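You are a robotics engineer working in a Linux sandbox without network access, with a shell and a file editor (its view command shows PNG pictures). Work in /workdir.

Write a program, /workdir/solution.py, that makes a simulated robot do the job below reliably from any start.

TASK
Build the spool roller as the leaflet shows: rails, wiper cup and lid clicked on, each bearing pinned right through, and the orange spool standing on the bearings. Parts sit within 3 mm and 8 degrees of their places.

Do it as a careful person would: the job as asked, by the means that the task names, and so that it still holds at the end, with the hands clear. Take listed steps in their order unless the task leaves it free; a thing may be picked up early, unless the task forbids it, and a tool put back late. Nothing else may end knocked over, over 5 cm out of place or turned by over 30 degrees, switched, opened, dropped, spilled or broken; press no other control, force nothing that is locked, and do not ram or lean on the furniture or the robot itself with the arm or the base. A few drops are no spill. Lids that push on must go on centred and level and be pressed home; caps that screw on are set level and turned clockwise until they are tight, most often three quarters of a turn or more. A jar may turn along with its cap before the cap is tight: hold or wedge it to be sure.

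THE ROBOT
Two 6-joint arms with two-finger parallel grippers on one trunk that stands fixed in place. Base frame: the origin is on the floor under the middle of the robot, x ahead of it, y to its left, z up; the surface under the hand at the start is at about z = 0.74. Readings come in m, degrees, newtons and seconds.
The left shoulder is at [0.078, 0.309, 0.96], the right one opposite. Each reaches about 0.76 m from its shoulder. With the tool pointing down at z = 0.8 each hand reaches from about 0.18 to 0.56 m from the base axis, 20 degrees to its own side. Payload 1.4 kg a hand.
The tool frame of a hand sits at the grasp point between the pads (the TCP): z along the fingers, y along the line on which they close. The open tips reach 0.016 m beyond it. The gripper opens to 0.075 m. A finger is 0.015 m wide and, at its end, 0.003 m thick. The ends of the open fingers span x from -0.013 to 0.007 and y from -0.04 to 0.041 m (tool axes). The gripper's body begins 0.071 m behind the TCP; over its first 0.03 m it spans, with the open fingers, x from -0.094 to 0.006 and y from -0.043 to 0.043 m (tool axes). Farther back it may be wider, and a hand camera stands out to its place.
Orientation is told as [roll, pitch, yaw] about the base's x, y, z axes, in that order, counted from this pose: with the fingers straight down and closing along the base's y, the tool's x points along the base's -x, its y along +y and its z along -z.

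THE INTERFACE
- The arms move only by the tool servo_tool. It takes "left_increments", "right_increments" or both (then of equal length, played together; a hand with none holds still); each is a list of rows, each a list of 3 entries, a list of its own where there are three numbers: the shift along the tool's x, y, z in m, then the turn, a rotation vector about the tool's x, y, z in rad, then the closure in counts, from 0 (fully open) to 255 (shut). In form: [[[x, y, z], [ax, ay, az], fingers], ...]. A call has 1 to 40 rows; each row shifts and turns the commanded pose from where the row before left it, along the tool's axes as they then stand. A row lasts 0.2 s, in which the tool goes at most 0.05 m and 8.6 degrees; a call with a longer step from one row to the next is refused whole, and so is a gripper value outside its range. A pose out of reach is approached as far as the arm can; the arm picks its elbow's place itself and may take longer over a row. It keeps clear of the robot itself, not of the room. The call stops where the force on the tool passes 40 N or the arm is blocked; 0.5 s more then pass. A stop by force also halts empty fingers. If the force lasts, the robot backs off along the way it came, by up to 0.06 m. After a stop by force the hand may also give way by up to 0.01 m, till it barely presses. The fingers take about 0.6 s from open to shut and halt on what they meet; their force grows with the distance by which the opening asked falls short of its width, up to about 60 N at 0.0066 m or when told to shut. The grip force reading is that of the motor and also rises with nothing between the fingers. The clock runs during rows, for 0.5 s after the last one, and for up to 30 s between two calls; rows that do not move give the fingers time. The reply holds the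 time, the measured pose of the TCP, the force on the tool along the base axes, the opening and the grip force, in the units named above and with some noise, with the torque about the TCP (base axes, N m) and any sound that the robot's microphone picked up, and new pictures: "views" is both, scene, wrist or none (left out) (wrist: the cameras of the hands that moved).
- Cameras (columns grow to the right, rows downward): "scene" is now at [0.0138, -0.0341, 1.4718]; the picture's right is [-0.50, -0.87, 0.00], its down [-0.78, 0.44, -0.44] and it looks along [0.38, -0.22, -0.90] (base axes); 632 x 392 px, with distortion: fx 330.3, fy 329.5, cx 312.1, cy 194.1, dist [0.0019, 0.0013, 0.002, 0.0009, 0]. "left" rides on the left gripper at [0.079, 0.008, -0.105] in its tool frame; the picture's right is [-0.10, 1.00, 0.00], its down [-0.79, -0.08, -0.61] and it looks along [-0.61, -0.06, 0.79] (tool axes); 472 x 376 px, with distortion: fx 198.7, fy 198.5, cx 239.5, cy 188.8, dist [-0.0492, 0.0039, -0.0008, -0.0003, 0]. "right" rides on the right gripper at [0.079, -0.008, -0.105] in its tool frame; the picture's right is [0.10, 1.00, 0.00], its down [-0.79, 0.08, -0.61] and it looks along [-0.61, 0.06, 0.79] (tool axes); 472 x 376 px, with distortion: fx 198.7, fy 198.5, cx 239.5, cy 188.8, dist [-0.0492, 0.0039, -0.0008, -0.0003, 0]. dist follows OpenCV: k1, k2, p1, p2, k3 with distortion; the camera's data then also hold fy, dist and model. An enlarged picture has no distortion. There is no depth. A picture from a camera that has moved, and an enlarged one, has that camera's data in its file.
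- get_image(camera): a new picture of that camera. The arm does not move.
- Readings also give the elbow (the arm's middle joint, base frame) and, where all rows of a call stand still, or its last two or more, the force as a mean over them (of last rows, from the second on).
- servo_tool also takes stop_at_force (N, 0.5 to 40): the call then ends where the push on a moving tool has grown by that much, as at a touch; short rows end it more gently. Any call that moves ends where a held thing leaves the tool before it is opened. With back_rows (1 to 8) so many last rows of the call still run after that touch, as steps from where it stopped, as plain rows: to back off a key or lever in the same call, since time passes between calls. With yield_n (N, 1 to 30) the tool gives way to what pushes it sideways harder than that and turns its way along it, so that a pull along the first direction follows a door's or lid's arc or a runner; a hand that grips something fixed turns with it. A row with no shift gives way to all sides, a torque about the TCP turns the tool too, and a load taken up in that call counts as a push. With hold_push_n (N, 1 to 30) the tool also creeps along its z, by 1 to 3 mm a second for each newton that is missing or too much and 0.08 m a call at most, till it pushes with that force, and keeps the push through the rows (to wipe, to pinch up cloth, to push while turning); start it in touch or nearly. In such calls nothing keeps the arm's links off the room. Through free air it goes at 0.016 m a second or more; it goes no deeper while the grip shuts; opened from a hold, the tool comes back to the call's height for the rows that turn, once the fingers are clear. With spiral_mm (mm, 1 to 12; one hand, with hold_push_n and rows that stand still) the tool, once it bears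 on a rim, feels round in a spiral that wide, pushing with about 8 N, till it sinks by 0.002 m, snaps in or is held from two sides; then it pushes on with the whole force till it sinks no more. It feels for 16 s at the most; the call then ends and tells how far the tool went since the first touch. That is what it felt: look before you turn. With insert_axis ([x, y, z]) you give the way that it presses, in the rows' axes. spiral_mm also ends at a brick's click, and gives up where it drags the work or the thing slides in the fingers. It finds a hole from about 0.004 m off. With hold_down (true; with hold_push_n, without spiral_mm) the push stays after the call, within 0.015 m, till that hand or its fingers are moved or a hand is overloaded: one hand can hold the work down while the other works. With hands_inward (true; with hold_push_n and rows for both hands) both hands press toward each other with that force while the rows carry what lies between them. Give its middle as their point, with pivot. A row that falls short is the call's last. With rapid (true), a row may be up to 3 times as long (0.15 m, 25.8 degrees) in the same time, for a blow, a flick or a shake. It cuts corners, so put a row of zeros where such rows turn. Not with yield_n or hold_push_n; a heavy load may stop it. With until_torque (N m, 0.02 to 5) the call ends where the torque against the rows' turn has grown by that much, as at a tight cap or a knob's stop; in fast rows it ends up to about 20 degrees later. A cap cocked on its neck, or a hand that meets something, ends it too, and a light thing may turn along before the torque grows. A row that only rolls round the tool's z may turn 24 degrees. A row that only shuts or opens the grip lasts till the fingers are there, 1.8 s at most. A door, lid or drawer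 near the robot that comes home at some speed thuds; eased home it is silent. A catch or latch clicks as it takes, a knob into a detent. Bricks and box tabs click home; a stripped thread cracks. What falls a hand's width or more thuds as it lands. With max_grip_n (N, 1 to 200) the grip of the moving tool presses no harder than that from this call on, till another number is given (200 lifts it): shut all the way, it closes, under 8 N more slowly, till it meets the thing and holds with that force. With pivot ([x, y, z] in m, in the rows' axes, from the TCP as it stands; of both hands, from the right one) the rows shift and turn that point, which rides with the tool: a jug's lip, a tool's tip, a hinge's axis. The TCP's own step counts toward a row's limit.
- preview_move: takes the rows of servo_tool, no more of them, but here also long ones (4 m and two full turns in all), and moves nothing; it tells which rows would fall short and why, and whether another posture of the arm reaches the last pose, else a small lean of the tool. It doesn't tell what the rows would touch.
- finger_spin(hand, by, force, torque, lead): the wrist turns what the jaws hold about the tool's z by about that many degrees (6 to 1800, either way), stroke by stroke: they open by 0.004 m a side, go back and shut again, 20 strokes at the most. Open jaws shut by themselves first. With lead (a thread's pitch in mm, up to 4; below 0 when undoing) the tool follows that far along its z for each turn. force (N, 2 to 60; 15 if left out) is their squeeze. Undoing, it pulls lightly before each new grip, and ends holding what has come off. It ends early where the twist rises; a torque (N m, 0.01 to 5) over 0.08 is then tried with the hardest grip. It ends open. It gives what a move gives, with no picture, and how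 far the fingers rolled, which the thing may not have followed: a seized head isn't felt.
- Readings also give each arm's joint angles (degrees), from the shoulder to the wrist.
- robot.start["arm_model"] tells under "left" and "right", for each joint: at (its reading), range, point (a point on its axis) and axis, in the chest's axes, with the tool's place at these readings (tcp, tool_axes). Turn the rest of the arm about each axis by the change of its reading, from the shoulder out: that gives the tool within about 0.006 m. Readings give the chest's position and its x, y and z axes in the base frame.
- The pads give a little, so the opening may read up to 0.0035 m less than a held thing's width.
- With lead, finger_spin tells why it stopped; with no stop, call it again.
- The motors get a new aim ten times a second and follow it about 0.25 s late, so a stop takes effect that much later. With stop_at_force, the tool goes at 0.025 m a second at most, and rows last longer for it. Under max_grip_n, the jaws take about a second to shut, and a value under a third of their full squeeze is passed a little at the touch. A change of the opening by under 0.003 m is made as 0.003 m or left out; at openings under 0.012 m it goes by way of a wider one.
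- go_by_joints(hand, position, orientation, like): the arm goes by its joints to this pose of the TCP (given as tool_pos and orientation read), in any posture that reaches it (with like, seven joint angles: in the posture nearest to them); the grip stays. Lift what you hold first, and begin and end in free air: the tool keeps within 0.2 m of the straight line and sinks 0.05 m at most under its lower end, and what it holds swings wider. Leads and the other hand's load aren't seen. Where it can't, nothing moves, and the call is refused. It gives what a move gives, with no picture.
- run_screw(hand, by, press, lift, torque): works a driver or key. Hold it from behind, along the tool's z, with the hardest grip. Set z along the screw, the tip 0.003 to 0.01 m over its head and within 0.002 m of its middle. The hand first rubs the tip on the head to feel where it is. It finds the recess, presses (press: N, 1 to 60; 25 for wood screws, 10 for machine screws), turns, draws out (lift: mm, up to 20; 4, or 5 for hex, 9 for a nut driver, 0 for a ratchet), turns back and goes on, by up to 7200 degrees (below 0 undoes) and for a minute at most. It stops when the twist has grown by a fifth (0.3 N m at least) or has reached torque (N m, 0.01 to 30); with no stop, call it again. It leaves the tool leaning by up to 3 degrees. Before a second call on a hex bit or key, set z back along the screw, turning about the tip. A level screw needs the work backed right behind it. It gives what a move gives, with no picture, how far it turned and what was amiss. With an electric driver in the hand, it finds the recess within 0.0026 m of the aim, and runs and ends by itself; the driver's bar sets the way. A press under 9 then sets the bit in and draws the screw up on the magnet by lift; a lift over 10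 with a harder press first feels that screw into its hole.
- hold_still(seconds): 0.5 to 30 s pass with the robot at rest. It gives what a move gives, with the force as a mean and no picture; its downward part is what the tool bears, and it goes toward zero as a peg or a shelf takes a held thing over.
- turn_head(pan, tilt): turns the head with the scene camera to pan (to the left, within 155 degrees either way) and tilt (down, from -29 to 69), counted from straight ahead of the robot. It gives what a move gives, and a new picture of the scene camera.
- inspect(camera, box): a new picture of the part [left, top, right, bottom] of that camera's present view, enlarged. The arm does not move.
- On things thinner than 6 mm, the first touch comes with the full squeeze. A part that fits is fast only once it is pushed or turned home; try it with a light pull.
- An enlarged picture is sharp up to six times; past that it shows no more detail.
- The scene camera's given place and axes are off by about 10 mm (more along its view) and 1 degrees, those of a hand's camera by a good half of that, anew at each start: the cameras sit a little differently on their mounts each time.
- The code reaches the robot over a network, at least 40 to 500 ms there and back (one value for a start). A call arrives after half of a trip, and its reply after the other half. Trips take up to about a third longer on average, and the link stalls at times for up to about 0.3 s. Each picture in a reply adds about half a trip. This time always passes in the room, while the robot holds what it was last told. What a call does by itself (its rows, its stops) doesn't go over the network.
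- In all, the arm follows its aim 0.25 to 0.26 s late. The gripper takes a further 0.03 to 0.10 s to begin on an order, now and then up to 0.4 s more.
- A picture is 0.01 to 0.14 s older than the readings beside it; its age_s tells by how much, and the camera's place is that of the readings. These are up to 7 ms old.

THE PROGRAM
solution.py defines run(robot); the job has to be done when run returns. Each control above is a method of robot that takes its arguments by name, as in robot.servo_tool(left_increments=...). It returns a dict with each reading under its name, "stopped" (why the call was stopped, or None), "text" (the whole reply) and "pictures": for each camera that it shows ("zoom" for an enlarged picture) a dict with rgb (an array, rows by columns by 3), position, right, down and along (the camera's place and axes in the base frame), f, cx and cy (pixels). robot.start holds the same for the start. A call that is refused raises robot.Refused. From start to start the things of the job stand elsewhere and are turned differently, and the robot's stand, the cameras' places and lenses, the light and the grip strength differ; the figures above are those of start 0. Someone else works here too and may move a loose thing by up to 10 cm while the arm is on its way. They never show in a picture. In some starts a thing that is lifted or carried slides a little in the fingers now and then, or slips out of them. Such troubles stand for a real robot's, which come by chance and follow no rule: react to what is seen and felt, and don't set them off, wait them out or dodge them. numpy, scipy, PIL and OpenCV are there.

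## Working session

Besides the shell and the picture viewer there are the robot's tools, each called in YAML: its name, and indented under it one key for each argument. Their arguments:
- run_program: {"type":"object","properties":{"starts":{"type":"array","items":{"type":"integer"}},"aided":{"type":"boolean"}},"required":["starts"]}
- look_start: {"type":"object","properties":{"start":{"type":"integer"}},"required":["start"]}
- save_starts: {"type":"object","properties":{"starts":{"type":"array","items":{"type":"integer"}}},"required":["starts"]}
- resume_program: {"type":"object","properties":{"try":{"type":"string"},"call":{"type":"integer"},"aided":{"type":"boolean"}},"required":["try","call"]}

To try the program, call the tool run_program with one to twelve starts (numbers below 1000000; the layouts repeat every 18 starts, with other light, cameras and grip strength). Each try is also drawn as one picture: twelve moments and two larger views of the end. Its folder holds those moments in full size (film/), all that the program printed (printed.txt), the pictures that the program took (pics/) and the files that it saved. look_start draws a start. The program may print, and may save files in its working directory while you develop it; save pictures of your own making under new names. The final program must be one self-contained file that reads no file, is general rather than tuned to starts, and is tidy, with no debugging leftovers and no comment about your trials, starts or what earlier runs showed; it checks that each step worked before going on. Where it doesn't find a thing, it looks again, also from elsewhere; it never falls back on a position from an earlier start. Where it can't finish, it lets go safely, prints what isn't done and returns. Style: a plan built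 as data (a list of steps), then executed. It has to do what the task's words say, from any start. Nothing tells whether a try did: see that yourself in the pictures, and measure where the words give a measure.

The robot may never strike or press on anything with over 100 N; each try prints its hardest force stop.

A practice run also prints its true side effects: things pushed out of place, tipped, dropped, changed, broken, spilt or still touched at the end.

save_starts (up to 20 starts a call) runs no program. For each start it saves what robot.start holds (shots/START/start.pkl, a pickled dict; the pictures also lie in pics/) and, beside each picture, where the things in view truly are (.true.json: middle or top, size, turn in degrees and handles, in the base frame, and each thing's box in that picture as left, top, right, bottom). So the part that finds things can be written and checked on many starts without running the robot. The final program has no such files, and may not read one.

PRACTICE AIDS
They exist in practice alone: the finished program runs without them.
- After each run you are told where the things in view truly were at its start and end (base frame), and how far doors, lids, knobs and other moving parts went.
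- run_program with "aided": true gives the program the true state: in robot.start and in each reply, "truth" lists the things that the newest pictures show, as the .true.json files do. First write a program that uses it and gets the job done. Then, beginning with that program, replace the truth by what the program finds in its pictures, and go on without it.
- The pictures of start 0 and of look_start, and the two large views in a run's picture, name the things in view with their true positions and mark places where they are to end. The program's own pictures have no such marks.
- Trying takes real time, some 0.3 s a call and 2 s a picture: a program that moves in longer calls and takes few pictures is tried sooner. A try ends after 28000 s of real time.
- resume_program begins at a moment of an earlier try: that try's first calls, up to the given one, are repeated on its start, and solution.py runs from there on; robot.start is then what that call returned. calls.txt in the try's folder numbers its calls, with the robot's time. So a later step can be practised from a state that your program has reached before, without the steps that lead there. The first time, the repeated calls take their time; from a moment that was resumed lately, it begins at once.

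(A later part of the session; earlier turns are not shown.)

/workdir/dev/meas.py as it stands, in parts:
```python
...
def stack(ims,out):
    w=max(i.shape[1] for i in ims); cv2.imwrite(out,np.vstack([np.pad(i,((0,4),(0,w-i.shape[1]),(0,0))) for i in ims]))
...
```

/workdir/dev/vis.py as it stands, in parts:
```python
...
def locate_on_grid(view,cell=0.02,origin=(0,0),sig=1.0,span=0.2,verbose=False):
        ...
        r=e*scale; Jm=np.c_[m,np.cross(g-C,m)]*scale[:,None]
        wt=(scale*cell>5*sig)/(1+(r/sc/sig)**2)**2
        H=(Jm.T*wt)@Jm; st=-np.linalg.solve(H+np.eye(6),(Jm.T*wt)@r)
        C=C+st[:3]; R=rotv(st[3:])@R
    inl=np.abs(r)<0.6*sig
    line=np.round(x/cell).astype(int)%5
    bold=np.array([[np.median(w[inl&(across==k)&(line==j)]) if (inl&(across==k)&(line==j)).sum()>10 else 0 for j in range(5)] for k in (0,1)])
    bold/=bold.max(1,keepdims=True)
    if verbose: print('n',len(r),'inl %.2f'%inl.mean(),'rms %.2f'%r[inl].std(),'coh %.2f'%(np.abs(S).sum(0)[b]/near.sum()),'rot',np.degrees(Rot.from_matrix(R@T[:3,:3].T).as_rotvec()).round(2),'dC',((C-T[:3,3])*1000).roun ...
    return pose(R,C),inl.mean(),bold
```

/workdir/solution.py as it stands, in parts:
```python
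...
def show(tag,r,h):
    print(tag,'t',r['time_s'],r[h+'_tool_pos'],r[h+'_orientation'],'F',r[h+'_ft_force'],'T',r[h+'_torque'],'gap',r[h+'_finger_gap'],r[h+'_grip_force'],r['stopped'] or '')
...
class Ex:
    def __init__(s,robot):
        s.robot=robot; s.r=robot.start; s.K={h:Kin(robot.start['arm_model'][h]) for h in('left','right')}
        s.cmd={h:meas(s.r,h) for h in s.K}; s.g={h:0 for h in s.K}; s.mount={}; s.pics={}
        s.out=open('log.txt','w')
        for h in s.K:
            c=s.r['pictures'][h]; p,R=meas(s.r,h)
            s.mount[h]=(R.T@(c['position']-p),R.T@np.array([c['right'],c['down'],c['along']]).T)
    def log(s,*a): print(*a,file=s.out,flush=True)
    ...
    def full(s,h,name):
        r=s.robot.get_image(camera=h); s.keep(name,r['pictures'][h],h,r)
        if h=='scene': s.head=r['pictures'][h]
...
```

View /workdir/v/a.png

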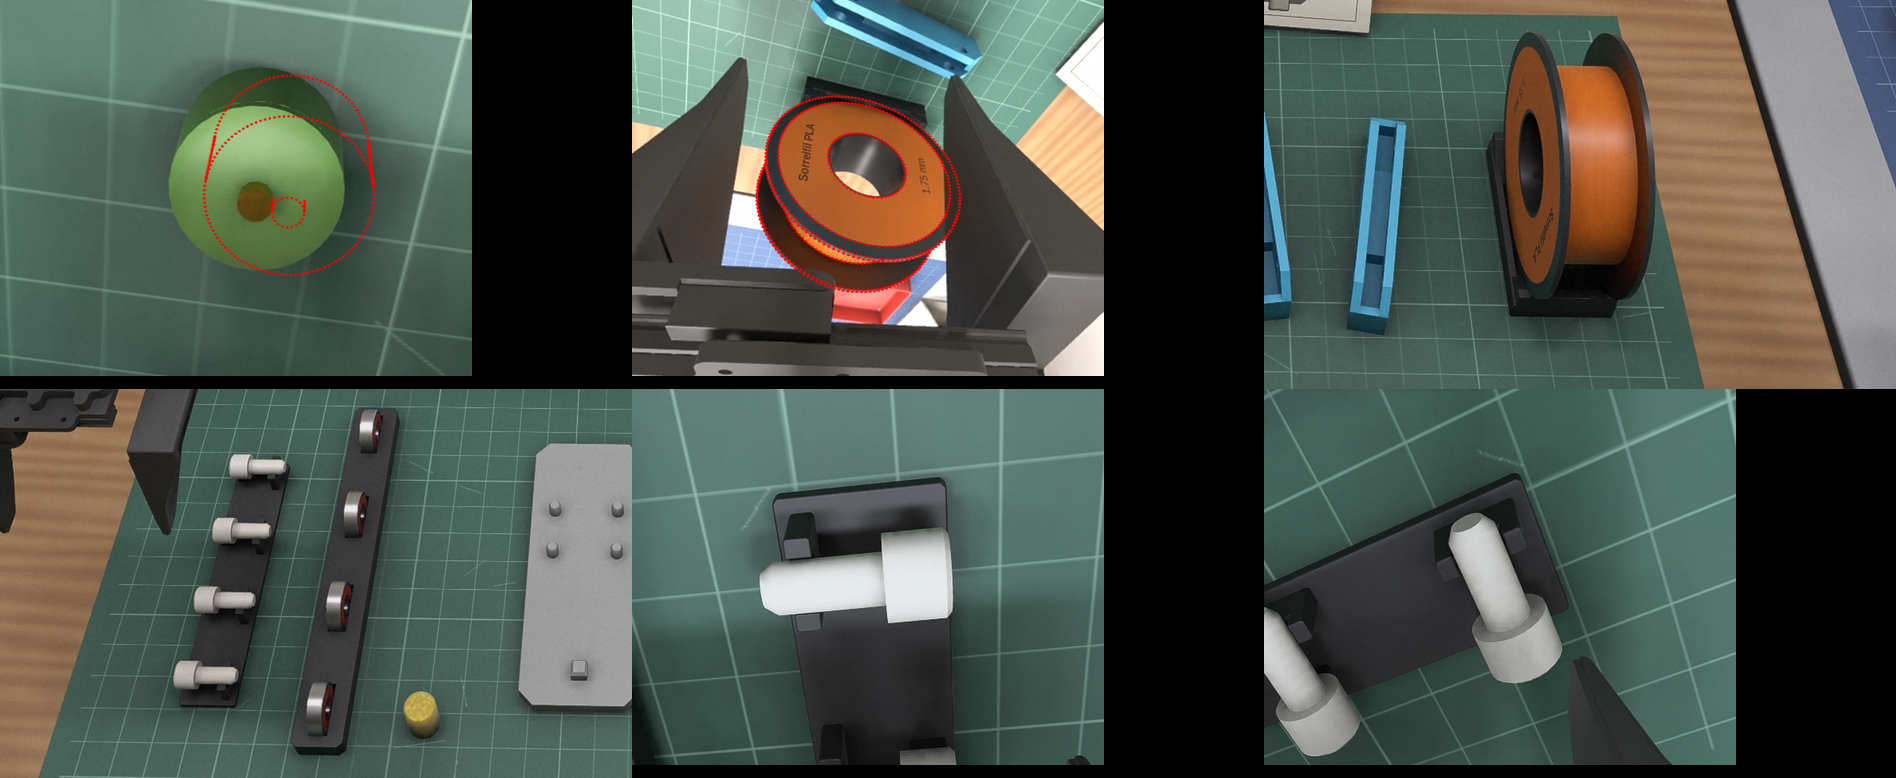

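```bash
mkdir -p /workdir/src; cd /workdir/src; cat > p1_geom.py <<'EOF'
"""Builds the spool roller of the leaflet.

The head camera finds the parts, the ruled mat calibrates the arms, and edge models of the parts
are fitted to the hand cameras' pictures before every grip and every fit. PLAN lists the steps.
Lengths are in metres, except where shapes and offsets are written down, which is in millimetres.
"""
from dataclasses import dataclass, field
from functools import lru_cache
from itertools import product

import cv2
import numpy as np
from scipy import ndimage
from scipy.spatial import ConvexHull
from scipy.spatial.transform import Rotation

MM = 0.001
TABLE = 0.74
EX, EY, EZ = np.eye(3)


class Trouble(Exception):
    """An attempt that did not work out."""


# ---------------------------------------------------------------- poses

def unit(v):
    v = np.asarray(v, float)
    return v / np.maximum(np.linalg.norm(v, axis=-1, keepdims=True), 1e-12)


def pose(R=np.eye(3), p=(0, 0, 0)):
    R, p = np.asarray(R, float), np.asarray(p, float)
    T = np.zeros(np.broadcast_shapes(R.shape[:-2], p.shape[:-1]) + (4, 4))
    T[..., :3, :3], T[..., :3, 3], T[..., 3, 3] = R, p, 1
    return T


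def spin(vector):
    """Rotation matrices of rotation vectors."""
    vector = np.asarray(vector, float)
    return Rotation.from_rotvec(vector.reshape(-1, 3)).as_matrix().reshape(vector.shape + (3,))


def turn(axis, degrees):
    return pose(spin(np.radians(degrees)[..., None] * np.asarray(axis)))


def shift(x=0, y=0, z=0):
    return pose(p=np.array([x, y, z]) * MM)


def moved(T, offset):
    return pose(p=offset) @ T


def twist(x):
    """The pose of six numbers: a shift and a rotation vector."""
    return pose(spin(x[..., 3:]), x[..., :3])


def untwist(T):
    turns = Rotation.from_matrix(T[..., :3, :3].reshape(-1, 3, 3)).as_rotvec()
    return np.concatenate([T[..., :3, 3], turns.reshape(T.shape[:-2] + (3,))], -1)


def inv(T):
    return np.linalg.inv(T)


def apply(T, points):
    return np.asarray(points) @ np.swapaxes(T[..., :3, :3], -1, -2) + T[..., None, :3, 3].reshape(
        T.shape[:-2] + (1,) * (np.ndim(points) > 1) + (3,))


def angle(a, b):
    return np.degrees(np.arccos(np.clip((unit(a) * unit(b)).sum(-1), -1, 1)))


def spread(millimetres, degrees):
    """Standard deviations of a pose, along and about three axes."""
    return np.r_[np.ones(3) * millimetres * MM, np.radians(np.ones(3) * degrees)]


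# ---------------------------------------------------------------- shapes

def circle(centre, axis, radius, count):
    u = unit(np.cross(axis, EX if abs(axis[0]) < 0.7 else EY))
    t = np.linspace(0, 2 * np.pi, count, endpoint=False)[:, None]
    return np.asarray(centre) + radius * (np.cos(t) * u + np.sin(t) * np.cross(axis, u))


class Shape:
    """Edges to look for in pictures, and convex solids that hide things and can be bumped into."""

    def __init__(self):
        self.points, self.tangents, self.skin = np.zeros((3, 0, 3))
        self.tubes, self.solids, self.hulls = [], [], []

    def path(self, corners, closed=False):
        corners = np.array(corners, float)
        for a, b in list(zip(corners, np.roll(corners, -1, 0)))[:None if closed else -1]:
            count = max(1, round(np.linalg.norm(b - a) / 0.7))
            t = (np.arange(count)[:, None] + 0.5) / count
            self.points = np.vstack([self.points, (a + t * (b - a)) * MM])
            self.tangents = np.vstack([self.tangents, np.tile(unit(b - a), (count, 1))])
        return self

    def ring(self, centre, axis, radius):
        points = circle(centre, axis, radius, round(9 * radius))
        self.points = np.vstack([self.points, points * MM])
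        self.tangents = np.vstack([self.tangents, unit(np.cross(axis, points - centre))])
        return self

    def solid(self, corners, spacing=6):
        corners = np.array(corners, float) * MM
        hull = ConvexHull(corners)
        self.solids.append(hull.equations[np.unique(hull.equations.round(6), axis=0, return_index=True)[1]])
        self.hulls.append(corners[hull.vertices])
        skin = [corners[hull.vertices]]
        for face in corners[hull.simplices]:
            n = int(np.ptp(face, axis=0).max() / (0.7 * spacing * MM)) + 1
            skin.append(np.array([(i, j, n - i - j) for i in range(n + 1) for j in range(n + 1 - i)]) @ face / n)
        skin = np.vstack(skin)
        sparse = np.unique(np.round(skin / (spacing * MM)), axis=0, return_index=True)[1]
        self.skin = np.vstack([self.skin, skin[np.union1d(sparse, np.arange(len(hull.vertices)))]])
        return self

    def box(self, xs, ys, zs, spacing=6):
        return self.solid(list(product(xs, ys, zs)), spacing)

    def prism(self, outline, offset):
        a = np.array(outline, float)
        self.path(a, True).path(a + offset, True)
        for corner in a:
            self.path([corner, corner + offset])
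        return self.solid([*a, *(a + offset)])

    def lathe(self, profile, rings=(), origin=(0, 0, 0)):
        """A convex body turned about z from (height, radius) pairs; rings tells which of them show."""
        centres = [np.add(origin, h * EZ) for h, _ in profile]
        radii = [r for _, r in profile]
        for k in range(len(profile) - 1):
            self.tubes.append((centres[k] * MM, centres[k + 1] * MM, radii[k] * MM, radii[k + 1] * MM))
        for k in rings:
            self.ring(centres[k], EZ, radii[k])
        return self.solid(np.vstack([circle(c, EZ, r, 24) for c, r in zip(centres, radii)]))

    def edges(self, eye):
        """Points and tangents of all edges, with the outlines of round bodies as seen from the eye."""
        points, tangents = [self.points], [self.tangents]
        for a, b, r0, r1 in self.tubes:
            out = (eye - a) * (1, 1, 0)
            facing = (r0 + (r1 - r0) * (eye - a)[2] / (b - a)[2]) / max(np.linalg.norm(out), 1e-9)
            count = max(1, round(abs(b - a)[2] / (0.7 * MM)))
            t = (np.arange(count)[:, None] + 0.5) / count
            for side in (-1, 1) if abs(facing) < 1 else ():
                n = facing * unit(out) + side * np.sqrt(1 - facing ** 2) * np.cross(EZ, unit(out))
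                line = b - a + (r1 - r0) * n
                points.append(a + r0 * n + t * line)
                tangents.append(np.tile(unit(line), (count, 1)))
        return np.vstack(points), np.vstack(tangents)

    def hides(self, points, eye, grow):
        hidden = np.zeros(len(points), bool)
        for planes in self.solids:
            height = points @ planes[:, :3].T + planes[:, 3] - grow
            rate = (eye - points) @ planes[:, :3].T
            t = -height / np.where(np.abs(rate) < 1e-12, 1e-12, rate)
            hidden |= (np.where(rate < 0, t, 0).max(1, initial=0) < np.where(rate >= 0, t, 1).min(1, initial=1))
        return hidden

    def distance(self, points):
        """The least distance of the points from the solids, if under 30 mm; below zero inside."""
        least = 30 * MM
        for planes, hull in zip(self.solids, self.hulls):
            near = points[((points > hull.min(0) - least) & (points < hull.max(0) + least)).all(1)] \
                if least > 0 else points[((points > hull.min(0)) & (points < hull.max(0))).all(1)]
            if len(near):
                least = min(least, (near @ planes[:, :3].T + planes[:, 3]).max(1).min())
        return least


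def base_shape():
    s = Shape().prism([(91, 27, 0), (82, 36, 0), (-82, 36, 0), (-91, 27, 0),
                       (-91, -27, 0), (-82, -36, 0), (82, -36, 0), (91, -27, 0)], (0, 0, 11.7))
    for x, y in product((8, 38), (-20.5, 20.5)):
        s.lathe([(0, 4), (7, 4), (9, 2.75)], (0, 2), (x, y, 11.7))
    square = np.array([(1, 1, 0), (-1, 1, 0), (-1, -1, 0), (1, -1, 0)])
    foot, top = 5 * square + (-71, 0, 11.7), 3.5 * square + (-71, 0, 20.7)
    return s.prism(foot, (0, 0, 7)).path(top, True).solid([*(foot + (0, 0, 7)), *top])


def rail_shape():
    s = Shape()

    def outline(y):
        return [(-62, y, 0), (-62, y, 22), (-51, y, 35.5), (51, y, 35.5), (62, y, 22), (62, y, 0)]

    for side in (-1, 1):
        outer, inner = side * 10.25, side * 5.15
        s.path(outline(outer), True).path(outline(inner)[1:5]).solid(outline(outer) + outline(inner))
        for end in (-1, 1):
            s.path([(end * 51, inner, 35.5), (end * 51, outer, 35.5)])
            s.ring((end * 42, outer, 27), EY, 5).ring((end * 42, inner, 27), EY, 5)
        s.path([(side * 62, -10.25, 0), (side * 62, 10.25, 0)])
        s.path([(side * 62, -10.25, 22), (side * 62, 10.25, 22)])
        s.path([(side * 57.6, -5.15, 22), (side * 57.6, 5.15, 22)])
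        s.box((side * 57.6, side * 62), (-10.25, 10.25), (0, 22))
    return s.box((-26.3, 26.3), (-10.25, 10.25), (0, 21)).box((-62, 62), (-10.25, 10.25), (0, 11.3))


def bearing_shape():
    s = Shape().lathe([(-4.5, 15), (4.5, 15)], (0, 1))
    for z, radius in product((-4.5, 4.5), (5.1, 7.5, 12.7)):
        s.ring((0, 0, z), EZ, radius)
    return s


def pin_shape():
    return Shape().lathe([(-12, 7), (-11, 8), (0, 8)], (0, 2)).lathe([(0, 4.8), (20.5, 4.8), (23, 3.2)], (2,))


def cup_shape():
    s = Shape().lathe([(0, 14.75), (21.5, 14.75)], (0, 1)).lathe([(21.5, 12.05), (27, 12.05), (28, 11.25)], (0, 1, 2))
    return s.ring((0, 0, 28), EZ, 10)


def plug_shape():
    return Shape().lathe([(-13, 8.4), (-12, 9.45), (12, 9.45), (13, 8.4)], (0, 3))


def lid_shape():
    return Shape().lathe([(0, 14.75), (20, 14.75)], (0, 1)).lathe([(20, 3), (24, 3)], (1,))


def spool_shape():
    s = Shape().lathe([(-19, 52.5), (19, 52.5)], (0, 1))
    for side in (-1, 1):
        s.lathe([(side * 19, 70), (side * 22, 70)], (0, 1))
        s.ring((0, 0, side * 22), EZ, 62).ring((0, 0, side * 22), EZ, 28.5)
    return s


@lru_cache(None)
def hand_shape(gap):
    """The fingers at an opening in mm, the gripper's body and its camera, in the tool's frame."""
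    s = Shape()
    for side in (-1, 1):
        def finger(*corners):
            return [(x, side * (y + gap / 2), z) for x, y, z in corners]

        s.path(finger((6, -0.1, 15.2), (-7.3, -0.1, 15.2), (-44.9, 1.8, -28)))
        s.path(finger((6, 3, 14.5), (6, 6.1, -3))).path(finger((6, 7.85, -12), (6, 15.4, -30)))
        s.path(finger((6, 0.9, 15.5), (6, 2, 15.5)))
        knee = ((6.5, 0, -10), (6.5, 7.5, -10), (-29.5, 0, -10), (-29.5, 4, -10))
        s.solid(finger((6.3, 0, 15.5), (6.3, 3, 15.5), (-7.3, 0, 15.5), (-7.3, 2.5, 15.5), *knee), 2.5)
        s.solid(finger(*knee, (12, 0, -65), (12, 31, -65), (-78, 0, -65), (-78, 12, -65)), 7)
    return s.box((-94, 12), (-52, 52), (-170, -68), 14).box((62, 116), (-32, 32), (-140, -84), 12)


EOF
cat > p2_vision.py <<'EOF'
# ---------------------------------------------------------------- pictures

def camera_pose(picture):
    u, _, v = np.linalg.svd(np.array([picture["right"], picture["down"], picture["along"]]).T)
    return pose(u @ v, picture["position"])


def picture_box(picture, direction, zoom):
    """The box of a camera's view that is centred on a direction in the camera's frame."""
    size = np.array(picture["rgb"].shape[1::-1], float)
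    slope = direction[:2] / max(direction[2], 1e-3)
    slope = slope * (1 + picture["dist"][0] * min(slope @ slope, 2))
    half = size / zoom / 2
    middle = np.clip((picture["cx"], picture["cy"]) + picture["f"] * slope, half, size - half)
    return [*(middle - half).tolist(), *(middle + half).tolist()]


def sample(image, pixels):
    flat = pixels.reshape(-1, 2).astype(np.float32)
    rows = np.pad(flat, ((0, 1000 - len(flat) % 1000), (0, 0))).reshape(-1, 1000, 2)
    values = cv2.remap(image, rows[..., 0], rows[..., 1], cv2.INTER_LINEAR, borderMode=cv2.BORDER_REPLICATE)
    return values.reshape((-1,) + image.shape[2:])[:len(flat)].reshape(pixels.shape[:-1] + image.shape[2:])


def blur(image, sigma):
    return cv2.GaussianBlur(image.astype(np.float32), (0, 0), sigma)


class View:
    """A picture without distortion, and the pose T of its camera."""

    def __init__(self, picture):
        self.rgb, self.f, self.centre = picture["rgb"], picture["f"], np.array([picture["cx"], picture["cy"]])
        self.size = np.array(self.rgb.shape[1::-1])
        self.T = camera_pose(picture)
        self.soft = blur(self.rgb, 0.7)
        r, g, b = np.moveaxis(blur(self.rgb, 1.5) + 4, 2, 0)
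        self.mat = (g > 1.12 * r) & (g > 0.98 * b) & (b > 0.9 * r)
        self.tensors = {}

    @property
    def eye(self):
        return self.T[:3, 3]

    def pixels(self, points):
        local = (points - self.eye) @ self.T[:3, :3]
        return self.centre + self.f * local[..., :2] / np.maximum(local[..., 2:], 1e-3)

    def rays(self, pixels):
        slopes = (np.asarray(pixels, float) - self.centre) / self.f
        return np.concatenate([slopes, np.ones(slopes.shape[:-1] + (1,))], -1) @ self.T[:3, :3].T

    def ground(self, pixels, height=0.0):
        rays = self.rays(pixels)
        return self.eye + rays * (TABLE + height - self.eye[2]) / np.minimum(rays[..., 2:], -1e-3)

    def shows(self, points, border=4):
        pixels = self.pixels(points)
        return ((pixels > border) & (pixels < self.size - 1 - border)).all(-1)

    def tensor(self, sigma):
        """Products of the relative colour gradients, with the mat's own lines left out."""
        if sigma not in self.tensors:
            image = blur(self.rgb, sigma)
            gy, gx = np.gradient(image, axis=(0, 1)) / (image.mean(2, keepdims=True) + 30) * 2.5 * sigma
            products = np.dstack([(gx * gx).sum(2), (gx * gy).sum(2), (gy * gy).sum(2)])
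            products[ndimage.binary_erosion(self.mat, iterations=int(sigma) + 2, border_value=1)] = 0
            self.tensors[sigma] = products.astype(np.float32)
        return self.tensors[sigma]


# ---------------------------------------------------------------- the ruled mat

CELL = 0.02
BOLD_EVERY = 5


def line_points(view, sigma):
    """Pixels on the middle of the mat's lines, with their normals and strengths."""
    grey = np.log(view.rgb.astype(np.float32).mean(2) + 8)
    gx, gy, xx, yy, xy = (ndimage.gaussian_filter(grey, sigma, order=order)
                          for order in ((0, 1), (1, 0), (0, 2), (2, 0), (1, 1)))
    bend = (xx + yy) / 2 - np.hypot((xx - yy) / 2, xy)
    heading = 0.5 * np.arctan2(2 * xy, xx - yy) + np.pi / 2
    normal = np.dstack([np.cos(heading), np.sin(heading)])
    step = normal * (-(gx * normal[..., 0] + gy * normal[..., 1]) / np.minimum(bend, -1e-9))[..., None]
    on_mat = ndimage.binary_erosion(ndimage.binary_closing(view.mat, iterations=2), iterations=2)
    found = on_mat & (bend * sigma ** 2 < -0.012) & (np.abs(step) < 0.55).all(2)
    return np.argwhere(found)[:, ::-1] + step[found], normal[found], -bend[found]


def straight_pieces(view, pixels, normals, sigma):
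    """Groups line points into straight pieces: the axis each point's line crosses (or -1), and the pieces."""
    local = np.c_[(pixels - view.centre) / view.f, np.ones(len(pixels))]
    planes = unit(np.cross(local, np.c_[-normals[:, 1], normals[:, 0], 0 * normals[:, 0]])) @ view.T[:3, :3].T
    usable = (np.abs(planes[:, :2]).min(1) < 0.25) & (unit(view.rays(pixels))[:, 2] < -0.3)
    crosses, pieces = np.full(len(pixels), -1), []
    for axis in (0, 1):
        chosen = np.nonzero(usable & (np.abs(planes[:, :2]).argmax(1) == axis))[0]
        where = tuple(np.round(pixels[chosen]).astype(int).clip(0, view.size - 1).T[::-1])
        mask = np.zeros(view.rgb.shape[:2], np.uint8)
        mask[where] = 1
        labels = cv2.connectedComponents(cv2.dilate(mask, np.ones((2, 2))))[1][where]
        for label in np.nonzero(np.bincount(labels) >= 7)[0]:
            members = chosen[labels == label]
            middle = local[members].mean(0)
            _, sizes, directions = np.linalg.svd(local[members] - middle, full_matrices=False)
            if sizes[1] * view.f / np.sqrt(len(members)) < 0.5 * sigma:
                pieces.append((*unit(np.cross(middle, directions[0])), 1 - axis, 0.5 / (sizes[0] * view.f) + 0.003))
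                crosses[members] = axis
    return crosses, np.array(pieces).reshape(-1, 5)


def locate_on_mat(view, origin, doubt):
    """The camera's pose from the mat's lines, or None. Bold lines cross at the origin; doubt is
    how far off view.T may be."""
    height = view.eye[2] - TABLE
    sigma = float(np.clip(0.35 * MM * view.f / (1.4 * height), 1, 2))
    pixels, normals, strengths = line_points(view, sigma)
    crosses, pieces = straight_pieces(view, pixels, normals, sigma)
    if min(np.sum(pieces[:, 3] == axis) for axis in (0, 1)) < 8:
        return None
    R, runs, noise = view.T[:3, :3], np.eye(3)[pieces[:, 3].astype(int)], pieces[:, 4]
    for scale in (0.2, 0.1, 0.05, 0.03, 0.02, 0.01, 0.005, 0.005):
        planes = pieces[:, :3] @ R.T
        errors, J = (planes * runs).sum(1), np.cross(planes, runs)
        weights = 1 / noise ** 2 / (1 + (errors / (scale + noise)) ** 2) ** 2
        R = spin(-np.linalg.solve(J.T * weights @ J + 400 * np.eye(3), J.T * weights @ errors)) @ R
    used = crosses >= 0
    local, strengths = view.rays(pixels[used]) @ view.T[:3, :3], strengths[used]
    crosses = crosses[used]
    across, rays = np.eye(3)[crosses], local @ R.T
    heights = height + np.linspace(-1, 1, 161) * min(0.2 * height, 3 * doubt)
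    waves = np.exp(2j * np.pi * heights[:, None] * (rays * across).sum(1) / -rays[:, 2] / CELL) * unit(rays)[:, 2] ** 4
    waves = waves @ across[:, :2]
    best = np.abs(waves).sum(1).argmax()
    eye = np.r_[origin - np.angle(waves[best]) * CELL / 2 / np.pi, TABLE + heights[best]]
    eye[:2] += CELL * np.round((view.eye[:2] - eye[:2]) / CELL)
    for scale in sigma * np.array([3, 2, 1.5, 1, 0.7, 0.5, 0.4, 0.4, 0.4]):
        rays = local @ R.T
        depth = (TABLE - eye[2]) / rays[:, 2]
        line = ((eye + rays * depth[:, None] - np.r_[origin, 0]) * across).sum(1) / CELL
        slope = across - np.outer((rays * across).sum(1) / rays[:, 2], EZ)
        gain = view.f / depth / np.linalg.norm((slope @ R)[:, :2], axis=1)
        errors = (line - np.round(line)) * CELL * gain
        J = np.c_[slope, np.cross(rays * depth[:, None], slope)] * gain[:, None]
        weights = (gain * CELL > 5 * sigma) / (1 + (errors / scale) ** 2) ** 2
        normal = J.T * weights @ J + np.eye(6)
        step = -np.linalg.solve(normal, J.T * weights @ errors)
        eye, R = eye + step[:3], spin(step[3:]) @ R
    good = np.abs(errors) < 0.6 * sigma
    log("   mat", len(pieces), "inl %.2f" % good.mean(), "sd", np.sqrt(np.diag(inv(normal))[:3]) / MM, "d", (eye - view.eye) / MM)  #D
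    if good.mean() < 0.7 or np.sqrt(np.diag(inv(normal))[:3]).max() > 1.2 * MM + 0.002 * height:
        return None
    steps = np.arange(-2, 3)
    for axis in (0, 1):
        lines = [strengths[good & (crosses == axis) & ((np.round(line) + k) % BOLD_EVERY == 0)] for k in steps]
        bold = np.array([np.median(s) if len(s) > 15 else np.nan for s in lines])
        evidence = np.nan_to_num(np.clip(15 * (bold / np.median(strengths[crosses == axis]) - 1.3), -5, 8))
        eye[axis] += CELL * steps[np.argmax(evidence - 0.5 * ((eye[axis] + CELL * steps - view.eye[axis]) / doubt) ** 2)]
        log("   bold", evidence.round(1))  #D
    return pose(R, eye)


# ---------------------------------------------------------------- fitting shapes to edges

def visible_edges(view, bodies, others, spacing=3):
    """Points and tangents on the edges of bodies (shape and pose each) that the view shows."""
    found = []
    for k, (shape, T) in enumerate(bodies):
        eye = apply(inv(T), view.eye)
        stride = max(1, round(spacing * np.linalg.norm(eye) / view.f / (0.7 * MM)))
        points, tangents = (a[::stride] for a in shape.edges(eye))
        seen = view.shows(apply(T, points))
        seen[seen] = ~shape.hides(points[seen], eye, -0.15 * MM)
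        points = apply(T, points)
        for other, place in [*bodies[:k], *bodies[k + 1:]]:
            seen[seen] = ~other.hides(apply(inv(place), points[seen]), apply(inv(place), view.eye), -0.15 * MM)
        for other, place in others:
            seen[seen] = ~other.hides(apply(inv(place), points[seen]), apply(inv(place), view.eye), 0.4 * MM)
        found.append(np.c_[points, tangents @ T[:3, :3].T][seen])
    return np.hsplit(np.vstack(found), 2)


def edge_pixels(view, points, tangents):
    pixels = view.pixels(points)
    along = unit(view.pixels(points + 1e-4 * tangents) - pixels)
    return pixels, along[..., ::-1] * (-1, 1)


def nearest_edges(view, pixels, normals, radius):
    """For each pixel, the way along its normal to the likeliest edge, and how clear that edge is."""
    offsets = np.arange(-radius - 1.5, radius + 1.6, 0.5)
    along = normals[:, ::-1] * (1, -1)
    profile = sum(sample(view.soft, (pixels + k * along)[:, None] + offsets[:, None] * normals[:, None])
                  for k in (-1.5, 0, 1.5)) / 3
    rise = np.linalg.norm(profile[:, 4:] - profile[:, :-4], axis=2)
    peak = (rise[:, 1:-1] >= rise[:, :-2]) & (rise[:, 1:-1] > rise[:, 2:])
    contrast = peak * rise[:, 1:-1] / (profile[:, 3:-3].mean(2) + 30)
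    offsets = offsets[3:-3]
    best = (np.minimum(contrast, 0.35) * np.exp(-0.5 * (offsets / (0.6 * radius)) ** 2)).argmax(1)
    rows = np.arange(len(pixels))
    a, b, c = (rise[rows, best + k] for k in range(3))
    return (offsets[best] + 0.25 * (a - c) / np.minimum(a - 2 * b + c, -1e-6),
            np.clip((contrast[rows, best] - 0.04) / 0.12, 0, 1))


def edge_support(view, points, tangents, sigma):
    """How well the picture's edges run along the given ones, from 0 to 1 (for many poses at once)."""
    pixels, normals = edge_pixels(view, points, tangents)
    xx, xy, yy = np.moveaxis(sample(view.tensor(sigma), pixels), -1, 0)
    nx, ny = np.moveaxis(normals, -1, 0)
    across = np.maximum(xx * nx * nx + 2 * xy * nx * ny + yy * ny * ny, 0)
    strength = np.maximum(np.sqrt(across) - 1.5 * np.sqrt(np.maximum(xx + yy - across, 0)), 0)
    return (strength / (strength + 0.08) * view.shows(points, 0)).mean(-1)


@dataclass
class Fit:
    change: np.ndarray      # carries the poses that were assumed to the poses that are seen
    match: float            # the share of the edge points that lie on an edge
    count: int              # the number of edge points in view
    surprise: float         # the squared size of the change, in standard deviations


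def refine(view, bodies, others, frame, doubt, x, radii):
    """Pulls the bodies onto the picture's edges, starting from the twist x in the frame."""
    back, match, points = inv(frame), 0.0, []
    for radius in radii:
        change = frame @ twist(x) @ back
        points, tangents = visible_edges(view, [(s, change @ T) for s, T in bodies], others)
        if len(points) < 10:
            break
        pixels, normals = edge_pixels(view, points, tangents)
        offsets, clarity = nearest_edges(view, pixels, normals, radius)
        goal, local = (pixels * normals).sum(1) + offsets, apply(back @ inv(change), points)
        for scale in radius / np.array([2, 3, 4]):
            errors = (view.pixels(apply(frame @ twist(x + 1e-5 * np.eye(7, 6, -1)), local)) * normals).sum(2) - goal
            errors, J = errors[0], (errors[1:] - errors[0]).T / 1e-5
            weights = 0.4 * clarity / (1 + (errors / scale) ** 2) ** 2 / max(scale, 1) ** 2
            x = x - np.linalg.solve(J.T * weights @ J + np.diag(doubt ** -2), J.T * weights @ errors + x / doubt ** 2)
        match = float(np.mean((clarity > 0.15) * np.exp(-0.5 * (errors / 0.8) ** 2)))
    return Fit(frame @ twist(x) @ back, match, len(points), float(np.sum((x / doubt) ** 2)))


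def fit(view, bodies, others, frame, doubt, seeds=4):
    """Fits bodies that move as one, and may be off by the standard deviations in doubt along and about
    the frame's axes. Many poses are scored first, and the best are refined."""
    points, tangents = visible_edges(view, bodies, others)
    if len(points) < 10:
        return Fit(np.eye(4), 0.0, len(points), 0.0)
    some = slice(None, None, 1 + len(points) // 120)
    points, tangents = apply(inv(frame), points[some]), tangents[some] @ frame[:3, :3]
    random = np.random.default_rng(0)
    guesses, width = np.zeros((1, 6)), 1.3
    unmoved = view.pixels(apply(frame, points))
    for _ in range(3):
        x = np.vstack([guesses, guesses[random.integers(len(guesses), size=900)]
                       + width * doubt * random.normal(size=(900, 6))])
        places = frame @ twist(x)
        placed = apply(places, points)
        pixels = view.pixels(placed)
        sigma = int(np.clip(np.median(np.abs(pixels - unmoved)) * width / 6, 1, 4))
        score = edge_support(view, placed, tangents @ np.swapaxes(places[:, :3, :3], 1, 2), sigma)
        score -= 0.003 * ((x / doubt) ** 2).sum(1)
        kept = []
        for k in np.argsort(-score)[:200]:
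            if len(kept) < 2 * seeds and all(np.abs(pixels[k] - pixels[j]).mean() > 1.2 * sigma for j in kept):
                kept.append(k)
        guesses, width = x[kept], width / 2.8
    fits = [refine(view, bodies, others, frame, doubt, x, (4, 3)) for x in [np.zeros(6), *guesses[:seeds]]]
    best = max(fits, key=lambda f: f.match - 0.003 * f.surprise)
    best = refine(view, bodies, others, frame, doubt, untwist(inv(frame) @ best.change @ frame), (3, 2, 2))
    show_fit(view, bodies, others, frame, best)  #D
    return best


EOF
cat > p3_arm.py <<'EOF'
# ---------------------------------------------------------------- arms

STIFFNESS = np.array([80, 80, 80, 10, 10, 10.0])                  # N m per radian of each joint
FRICTION = np.radians([0.25, 0.28, 0.13, 0.2, 0.37, 0.35])         # how far each joint trails its aim
SAG = np.array([0, -0.02, 0.03, -0.05, 0, 0])                      # flex per metre of lever
ERROR_SIZES = np.r_[[0.04] * 6, [0.015] * 3, [0.012] * 2, spread(1.2, 0.5)]
FINGERS_DOWN = turn(EY, 180)
REAL_JOINTS = [0, 1, 3, 4, 5, 6]
WIDE_OPEN = 75


class Chain:
    """An arm's nominal kinematics, with the joints counted alike for both arms."""

    def __init__(self, model, chest):
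        axes, points = (np.array(model[key])[REAL_JOINTS] for key in ("axis", "point"))
        mirror = np.sign(axes[0, 2])
        self.signs, self.zero = np.array([mirror, 1, 1, 1, mirror, mirror]), np.array([0, 0, 0, 0, 90, 0])
        self.low, self.high = np.sort(np.radians(self.signs * (np.array(model["range"])[REAL_JOINTS].T - self.zero)), 0)
        self.origin = np.array(chest) + np.r_[points[0, :2], points[1, 2]]
        wrist = points[4] + axes[4] * ((points[3] - points[4]) @ axes[4])
        links = np.diff([np.r_[points[0, :2], points[1, 2]], *points[1:4], wrist], axis=0)
        self.lengths = np.linalg.norm(links, axis=1)
        self.bend = np.radians(model["at"][1] + model["at"][3] - angle(links[2], EZ))
        self.tip = np.array(model["tool_axes"]) @ (model["tcp"] - wrist)

    def reading(self, q):
        return np.insert(np.degrees(q) * self.signs + self.zero, 2, 0).tolist()

    def frames(self, q):
        """The tool's pose, and a point on and the direction of each joint's axis."""
        q = np.moveaxis(np.asarray(q), -1, 0)[..., None]
        out, side = np.cos(q[0]) * EX + np.sin(q[0]) * EY, np.cos(q[0]) * EY - np.sin(q[0]) * EX
        points = [self.origin + 0 * out]
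        for length, pitch in zip(self.lengths, (np.pi / 2, q[1], q[1] + q[2] - self.bend, q[1] + q[2] + q[3])):
            points.append(points[-1] + length * (np.sin(pitch) * out + np.cos(pitch) * EZ))
        R = spin(q[0] * EZ) @ spin(pitch * EY) @ spin(q[4] * EX)
        axes = [EZ + 0 * out, side, side, side, R[..., 0], R[..., 2]]
        R = R @ spin(q[5] * EZ)
        return pose(R, points[-1] + R @ self.tip), np.stack(points + points[-1:], -2), np.stack(axes, -2)

    def forward(self, q):
        return self.frames(q)[0]

    def levers(self, q, point=None):
        """How the tool's centre, or another point of it, moves with each joint."""
        T, points, axes = self.frames(q)
        return np.cross(axes, (T[..., :3, 3] if point is None else point)[..., None, :] - points)

    def inverse(self, T):
        """The joints for poses of the tool; not a number where the arm is too short."""
        wrist = T[..., :3, 3] - T[..., :3, :3] @ self.tip - self.origin
        heading = np.arctan2(wrist[..., 1], wrist[..., 0])
        R = spin(-heading[..., None] * EZ) @ T[..., :3, :3]
        pitch = np.arctan2(R[..., 0, 2], R[..., 2, 2]) % (2 * np.pi)
        offset, upper, fore, hand = self.lengths
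        out = np.hypot(wrist[..., 0], wrist[..., 1]) - offset - hand * np.sin(pitch)
        up = wrist[..., 2] - hand * np.cos(pitch)
        cosine = (out ** 2 + up ** 2 - upper ** 2 - fore ** 2) / (2 * upper * fore)
        elbow = np.arccos(np.where(np.abs(cosine) < 0.985, cosine, np.nan))
        shoulder = np.arctan2(out, up) - np.arctan2(fore * np.sin(elbow), upper + fore * np.cos(elbow))
        return np.stack([heading, shoulder, elbow + self.bend, pitch - shoulder - elbow - self.bend,
                         -np.arcsin(R[..., 1, 2].clip(-1, 1)), np.arctan2(R[..., 1, 0], R[..., 1, 1])], -1)

    def room(self, q):
        """Degrees left to the nearest joint limit."""
        return np.nan_to_num(np.degrees(np.minimum(q - self.low, self.high - q).min(-1)), nan=-90)


class Arm:
    """One arm with its camera. Poses are the true ones, in the frame that the mat gives."""

    def __init__(self, robot, side):
        self.robot, self.side, self.picture = robot, side, robot.start["pictures"][side]
        self.chain = Chain(robot.start["arm_model"][side], robot.start["chest position"])
        self.q = self.aim = self.chain.inverse(self.read_pose(robot.start))
        self.given_mount = inv(self.read_pose(robot.start)) @ camera_pose(self.picture)
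        self.mount = self.given_mount
        self.errors, self.local, self.sightings = np.zeros(len(ERROR_SIZES)), np.eye(4), []
        self.drag = np.zeros(6)         # where each joint stands within its friction, from -1 to 1
        self.bias = np.zeros(6)         # the rest of the way from each joint to its aim
        self.closure, self.gap, self.squeeze, self.in_step = 0, WIDE_OPEN, 200, False

    # ---- where the arm is

    def read_pose(self, reply):
        R = Rotation.from_euler("xyz", reply[self.side + "_orientation"], degrees=True).as_matrix()
        return pose(R, reply[self.side + "_tool_pos"]) @ FINGERS_DOWN

    def note(self, q):
        step = q - self.q
        self.drag += (np.sign(step) - self.drag) * (1 - np.exp(-np.abs(step) / np.radians(0.15)))
        self.q = q

    def read(self, reply):
        self.note(self.chain.inverse(self.read_pose(reply)))
        self.gap = reply[self.side + "_finger_gap"] / MM
        log_reply(self, reply)  #D

    def flex(self, q, errors):
        return errors[:6] + (SAG + np.r_[0, errors[6:9], 0, 0]) * self.chain.levers(q)[..., 2]

    def model(self, q, errors):
        return moved(self.chain.forward(q + self.flex(q, errors)), np.r_[errors[9:11], 0]) @ twist(errors[11:])

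    def pose_at(self, q):
        return self.model(q, self.errors) @ self.local

    @property
    def pose(self):
        return self.pose_at(self.q)

    def joints_for(self, T):
        true = self.chain.inverse(moved(T @ inv(twist(self.errors[11:]) @ self.local), -np.r_[self.errors[9:11], 0]))
        safe = np.nan_to_num(true)
        return true - self.flex(safe - self.flex(safe, self.errors), self.errors)

    def lean_into(self, q, force, point=None):
        """How far the joints' aims must lie beyond them for the tool to press with a force."""
        return self.chain.levers(np.nan_to_num(q), point) @ force / STIFFNESS

    def learn(self, seen):
        """Takes in a sighting of the tool's true pose and fits the arm's errors to all sightings."""
        self.sightings.append((self.q, seen))
        joints, poses = map(np.array, zip(*self.sightings[-40:]))
        for _ in range(3):
            trials = self.errors + 1e-5 * np.eye(len(self.errors) + 1, len(self.errors), -1)
            misses = np.array([untwist(inv(self.model(joints, e)) @ poses) for e in trials]) / spread(0.8, 0.2)
            miss, J = misses[0].ravel(), (misses[1:] - misses[0]).reshape(len(self.errors), -1).T / 1e-5
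            weights = 1 / np.sqrt(1 + (miss / 3) ** 2)
            self.errors = self.errors - np.linalg.solve(J.T * weights @ J + np.diag(ERROR_SIZES ** -2),
                                                        J.T * weights @ miss + self.errors / ERROR_SIZES ** 2)
        self.local = inv(self.model(self.q, self.errors)) @ seen

    # ---- looking

    def look(self, point, zoom):
        direction = apply(inv(self.pose @ self.mount), point)
        reply = self.robot.inspect(camera=self.side, box=picture_box(self.picture, direction, zoom))
        view = View(reply["pictures"]["zoom"])
        self.note(self.chain.inverse(view.T @ inv(self.given_mount)))
        view.T = self.pose @ self.mount
        keep_view(view, self, reply)  #D
        return view

    def take_bearings(self, view, origin):
        """Corrects the view and the arm's pose by the mat's lines; tells whether they could be read."""
        T = locate_on_mat(view, origin, (15 if len(self.sightings) < 2 else 5) * MM)
        if T is not None:
            view.T = T
            self.learn(T @ inv(self.mount))
            log("   learn", self.side, "local", untwist(self.local) / spread(1, 1))  #D
        return T is not None

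    def hand(self):
        return hand_shape(round(self.gap)), self.pose

    def find_fingers(self):
        """Measures where the camera sits, from the outline of the open fingers."""
        view = self.look(apply(self.pose, -8 * MM * EZ), 2.2)
        frame = pose(view.T[:3, :3], self.pose[:3, 3])
        found = fit(view, [(hand_shape(WIDE_OPEN), self.pose)], [], frame, spread((4, 4, 7), 0.3), seeds=8)
        if found.match > 0.6:
            self.mount = inv(found.change @ self.pose) @ view.T
        return found.match > 0.6

    # ---- moving

    def play(self, aims, pace=1.0, **options):
        """Leads the joints' aims through a list of postures; tells whether all of it was played."""
        rows, last = [], self.chain.forward(self.aim)
        for aim in aims:
            aim = np.clip(aim, self.chain.low + 0.01, self.chain.high - 0.01)
            way = np.linspace(self.aim, aim, 9)
            steps = untwist(inv(self.chain.forward(way[:-1])) @ self.chain.forward(way[1:])) / spread(30, 6.5)
            count = int(8 * np.linalg.norm(steps.reshape(-1, 3), axis=1).max() / pace) + 1
            for T in self.chain.forward(np.linspace(self.aim, aim, count + 1)[1:]):
                step = untwist(inv(last) @ T).tolist()
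                rows.append([step[:3], step[3:], self.closure])
                last = T
            self.aim = aim
        for first in range(0, len(rows), 40):
            reply = self.robot.servo_tool(**{self.side + "_increments": rows[first:first + 40]}, **options)
            self.read(reply)
            if reply["stopped"] or " short" in reply["text"]:
                self.aim, self.bias, self.in_step = self.q, np.zeros(6), False
                return False
        return True

    def get_in_step(self):
        """After a stop the robot's own aim is only roughly known: in free air, gives it a new one."""
        if not self.in_step:
            aim = np.clip(self.q, self.chain.low + 0.03, self.chain.high - 0.03)
            T = self.chain.forward(aim) @ inv(FINGERS_DOWN)
            self.read(self.robot.go_by_joints(
                hand=self.side, position=T[:3, 3].tolist(), like=self.chain.reading(aim),
                orientation=Rotation.from_matrix(T[:3, :3]).as_euler("xyz", degrees=True).tolist()))
            self.aim, self.bias, self.in_step = aim, np.zeros(6), True

    def aims_along(self, way):
        """Aims that carry the joints through the postures in spite of their friction."""
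        aims, q, drag = [], self.q, self.drag
        for goal in way:
            drag = drag + (np.sign(goal - q) - drag) * (1 - np.exp(-np.abs(goal - q) / np.radians(0.15)))
            self.bias = self.bias * np.exp(-np.abs(goal - q).max() / np.radians(15))
            aims.append(goal + self.bias + FRICTION * drag)
            q = goal
        return aims

    def follow(self, way, pace=1.0):
        """Moves through postures in free air, and learns what the joints stay behind."""
        done = self.play(self.aims_along(way), pace)
        if done:
            self.bias = np.clip(self.aim - self.q - FRICTION * self.drag, -0.03, 0.03)
        return done

    def line_to(self, T, step=12 * MM):
        start = self.pose
        x = untwist(inv(start) @ T)
        count = int(max(np.linalg.norm(x[:3]) / step, np.linalg.norm(x[3:]) / 0.08)) + 1
        way = self.joints_for(start @ twist(np.linspace(0, 1, count + 1)[1:, None] * x))
        if self.chain.room(way).min() < -1.5:
            raise Trouble("a straight move leaves the arm's reach")
        return way

    def move(self, T):
        return self.follow(self.line_to(T))

    def settle(self, T, point, tolerance, tries=5):
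        """Moves to a pose and corrects until a point there is within the tolerance (mm along x, y, z)."""
        for _ in range(tries):
            done = self.move(T)
            miss = (apply(self.pose @ inv(T), point) - point) / MM
            log("   settle", miss)  #D
            if not done or np.linalg.norm(miss / tolerance) < 1:
                break
        return done

    def press(self, T, force, point, steps=1):
        """Aims at a pose, and beyond it so that a point there presses with a force."""
        q = self.joints_for(T)
        goal = self.aims_along([q])[0] + self.lean_into(q, force, point)
        return self.play(np.linspace(self.aim, goal, steps + 1)[1:])

    def set_fingers(self, gap, squeeze=200):
        """Opens the fingers to a gap in mm, or shuts them (gap 0) with at most the squeeze in newtons."""
        self.closure = round(255 * (1 - min(gap, WIDE_OPEN) / WIDE_OPEN))
        options = {"max_grip_n": squeeze} if squeeze != self.squeeze else {}
        self.squeeze = squeeze
        self.play([self.aim] * 2, **options)


EOF
cat > dbg.py <<'EOF'
import pickle, os, time
np.set_printoptions(precision=2, suppress=True, linewidth=200)
DBG = dict(out=None, n=0, views=[], moves=[], calls=0, tag='', t=0, fits=0, truth=None)
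def log(*a):
    if DBG['out'] is None: DBG['out'] = open('log.txt', 'w')
    print(*a, file=DBG['out'], flush=True)
def log_reply(arm, reply):
    DBG['t'] = reply['time_s']; DBG['last'] = {k: v for k, v in reply.items() if k != 'pictures'}
    DBG['moves'].append((arm.side, arm.aim.copy(), arm.q.copy(), reply[arm.side + '_ft_force'], arm.gap, DBG['tag']))
    extra = [l for l in reply['text'].split('\n') if l and not l.startswith(('left_', 'right_', 'left joints', 'right joints', 'chest', 'head', 'time_s', 'truth'))]
    if extra or reply['stopped']: log('   !!', reply['time_s'], reply['stopped'], extra)
def keep_view(view, arm, reply):
    DBG['n'] += 1; view.n = DBG['n']; DBG['fits'] = 0
    if reply.get('truth'): DBG['truth'] = reply['truth']
    os.makedirs('v', exist_ok=True)
    side = getattr(arm, 'side', 'head')
    pickle.dump(dict(picture=reply['pictures']['zoom'], T=view.T.copy(), side=side, tag=DBG['tag'], tool=getattr(arm, 'pose', None), gap=getattr(arm, 'gap', None), truth=reply.get('truth')), open('v/%03d.pkl' % view.n, 'wb'))
    log('  view', view.n, side, DBG['tag'], 't', DBG['t'], 'call', DBG['calls'])
def overlay(view, bodies, others, im=None, colour=(0, 0, 255)):
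    im = view.rgb[..., ::-1].copy() if im is None else im
    for a in view.pixels(visible_edges(view, bodies, others, 5)[0]): cv2.circle(im, tuple(np.round(a * 16).astype(int)), 8, colour, -1, cv2.LINE_AA, 4)
    return im
def show_fit(view, bodies, others, frame, best):
    log('   fit match %.2f n %d surprise %.1f' % (best.match, best.count, best.surprise), untwist(inv(frame) @ best.change @ frame) / spread(1, 1))
    if not hasattr(view, 'n'): return
    view.drawn = overlay(view, [(s, best.change @ T) for s, T in bodies], others, getattr(view, 'drawn', None), [(0, 0, 255), (255, 0, 255), (0, 255, 255)][DBG['fits'] % 3])
    DBG['fits'] += 1
    cv2.imwrite('v/%03d.png' % view.n, view.drawn)
def save_view(view): cv2.imwrite('v/%03d.png' % view.n, getattr(view, 'drawn', view.rgb[..., ::-1]))
class Counted:
    def __init__(s, robot): s.robot = robot; s.start = robot.start; s.Refused = robot.Refused
    def __getattr__(s, name):
        if name in ('robot',) or name.startswith('__'): raise AttributeError(name)
        f = getattr(s.robot, name)
        def call(**kw):
            DBG['calls'] += 1
            return f(**kw)
        return call
    def __getstate__(s): return {}
def checkpoint(job, name):
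    DBG['tag'] = name; log('==', name, 't', DBG['t'], 'call', DBG['calls'])
    pickle.dump((job, DBG['calls']), open('cp_%s.pkl' % name.replace(' ', '_'), 'wb'))
    pickle.dump(DBG['moves'], open('moves.pkl', 'wb'))
EOF
cd ..; cat > build.py <<'EOF'
#!/usr/bin/env python3
"""build.py final | dev [tail.py] | lib  -> solution.py (lib -> dev/lib.py)"""
import sys, glob, re
mode = sys.argv[1]; src = ''.join(open(f).read() for f in sorted(glob.glob('/workdir/src/p[0-9]*.py')))
if mode == 'final':
    out = '\n'.join(l for l in src.split('\n') if not l.rstrip().endswith('#D')).rstrip() + '\n'
else:
    out = src + '\n' + open('/workdir/src/dbg.py').read() + ''.join('\n' + open(f).read() for f in sys.argv[2:])
compile(out, 'solution', 'exec')
open('/workdir/lib.py' if mode == 'lib' else '/workdir/solution.py', 'w').write(out)
EOF
python3 build.py lib; cat > t12.py <<'EOF'
from lib import *
import lib; lib.log=print; lib.keep_view=lambda *a:None
class R: start=pickle.load(open('shots/9/start.pkl','rb'))
for h in ('left','right'):
    a=Arm(R,h); print(a.chain.lengths*1000,np.degrees(a.chain.bend),a.chain.tip*1000,np.degrees(a.chain.low),np.degrees(a.chain.high)); print(np.round(a.chain.reading(a.q),2),R.start[h+'_joint angles'])
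    q=np.random.uniform(a.chain.low*0.5+0.3,a.chain.high*0.5,(5,6)); q[:,3]=1.2; q[:,2]=1.5; q[:,1]=.5; print(np.abs(a.chain.inverse(a.chain.forward(q))-q).max())
    a.errors=np.random.randn(17)*ERROR_SIZES; print(np.abs(a.joints_for(a.pose_at(q))-q).max())
for st in (9,15):
  R.start=pickle.load(open(f'shots/{st}/start.pkl','rb')); P=pickle.load(open(f'runs/009_start{st}/pics.pkl','rb'))
  for h in ('right','left'):
    a=Arm(R,h); p=P[h+'_fing0_z2']; R.inspect=lambda **k:dict(pictures=dict(zoom=p)); t=time.time()
    print(a.find_fingers(),untwist(inv(a.given_mount)@a.mount)/spread(1,1),time.time()-t)
print(len(hand_shape(30).skin))
EOF
python3 t12.py
```

```text
[ 20.   263.97 252.22  74.01] 13.771796535912216 [ 44.    -0.04 166.34] [-173.  -88.    2.  -88.  -88. -118.] [148. 118. 175.  88.  88. 118.]
[ 11.52   7.27   0.   102.34  70.55  89.76  11.42] [11.5, 7.2, 0.0, 102.4, 70.5, 89.7, 11.4]
4.440892098500626e-16
2.8477990434705447e-06
[ 20.02 264.03 252.22  73.95] 13.735112616079064 [ 44.02   0.08 166.35] [-148.  -88.    2.  -88.  -88. -118.] [173. 118. 175.  88.  88. 118.]
[46.73 22.2   0.   83.07 74.51 89.79 46.53] [46.8, 22.2, 0.0, 83.0, 74.5, 89.8, 46.5]
8.881784197001252e-16
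7.83088407119159e-06
False [-0.  0.  0.  0.  0. -0.] 0.02201390266418457
False [-0. -0.  0. -0.  0. -0.] 0.0058138370513916016
False [0. 0. 0. 0. 0. 0.] 0.004880189895629883
False [-0. -0.  0.  0. -0.  0.] 0.0043909549713134766
1614
```

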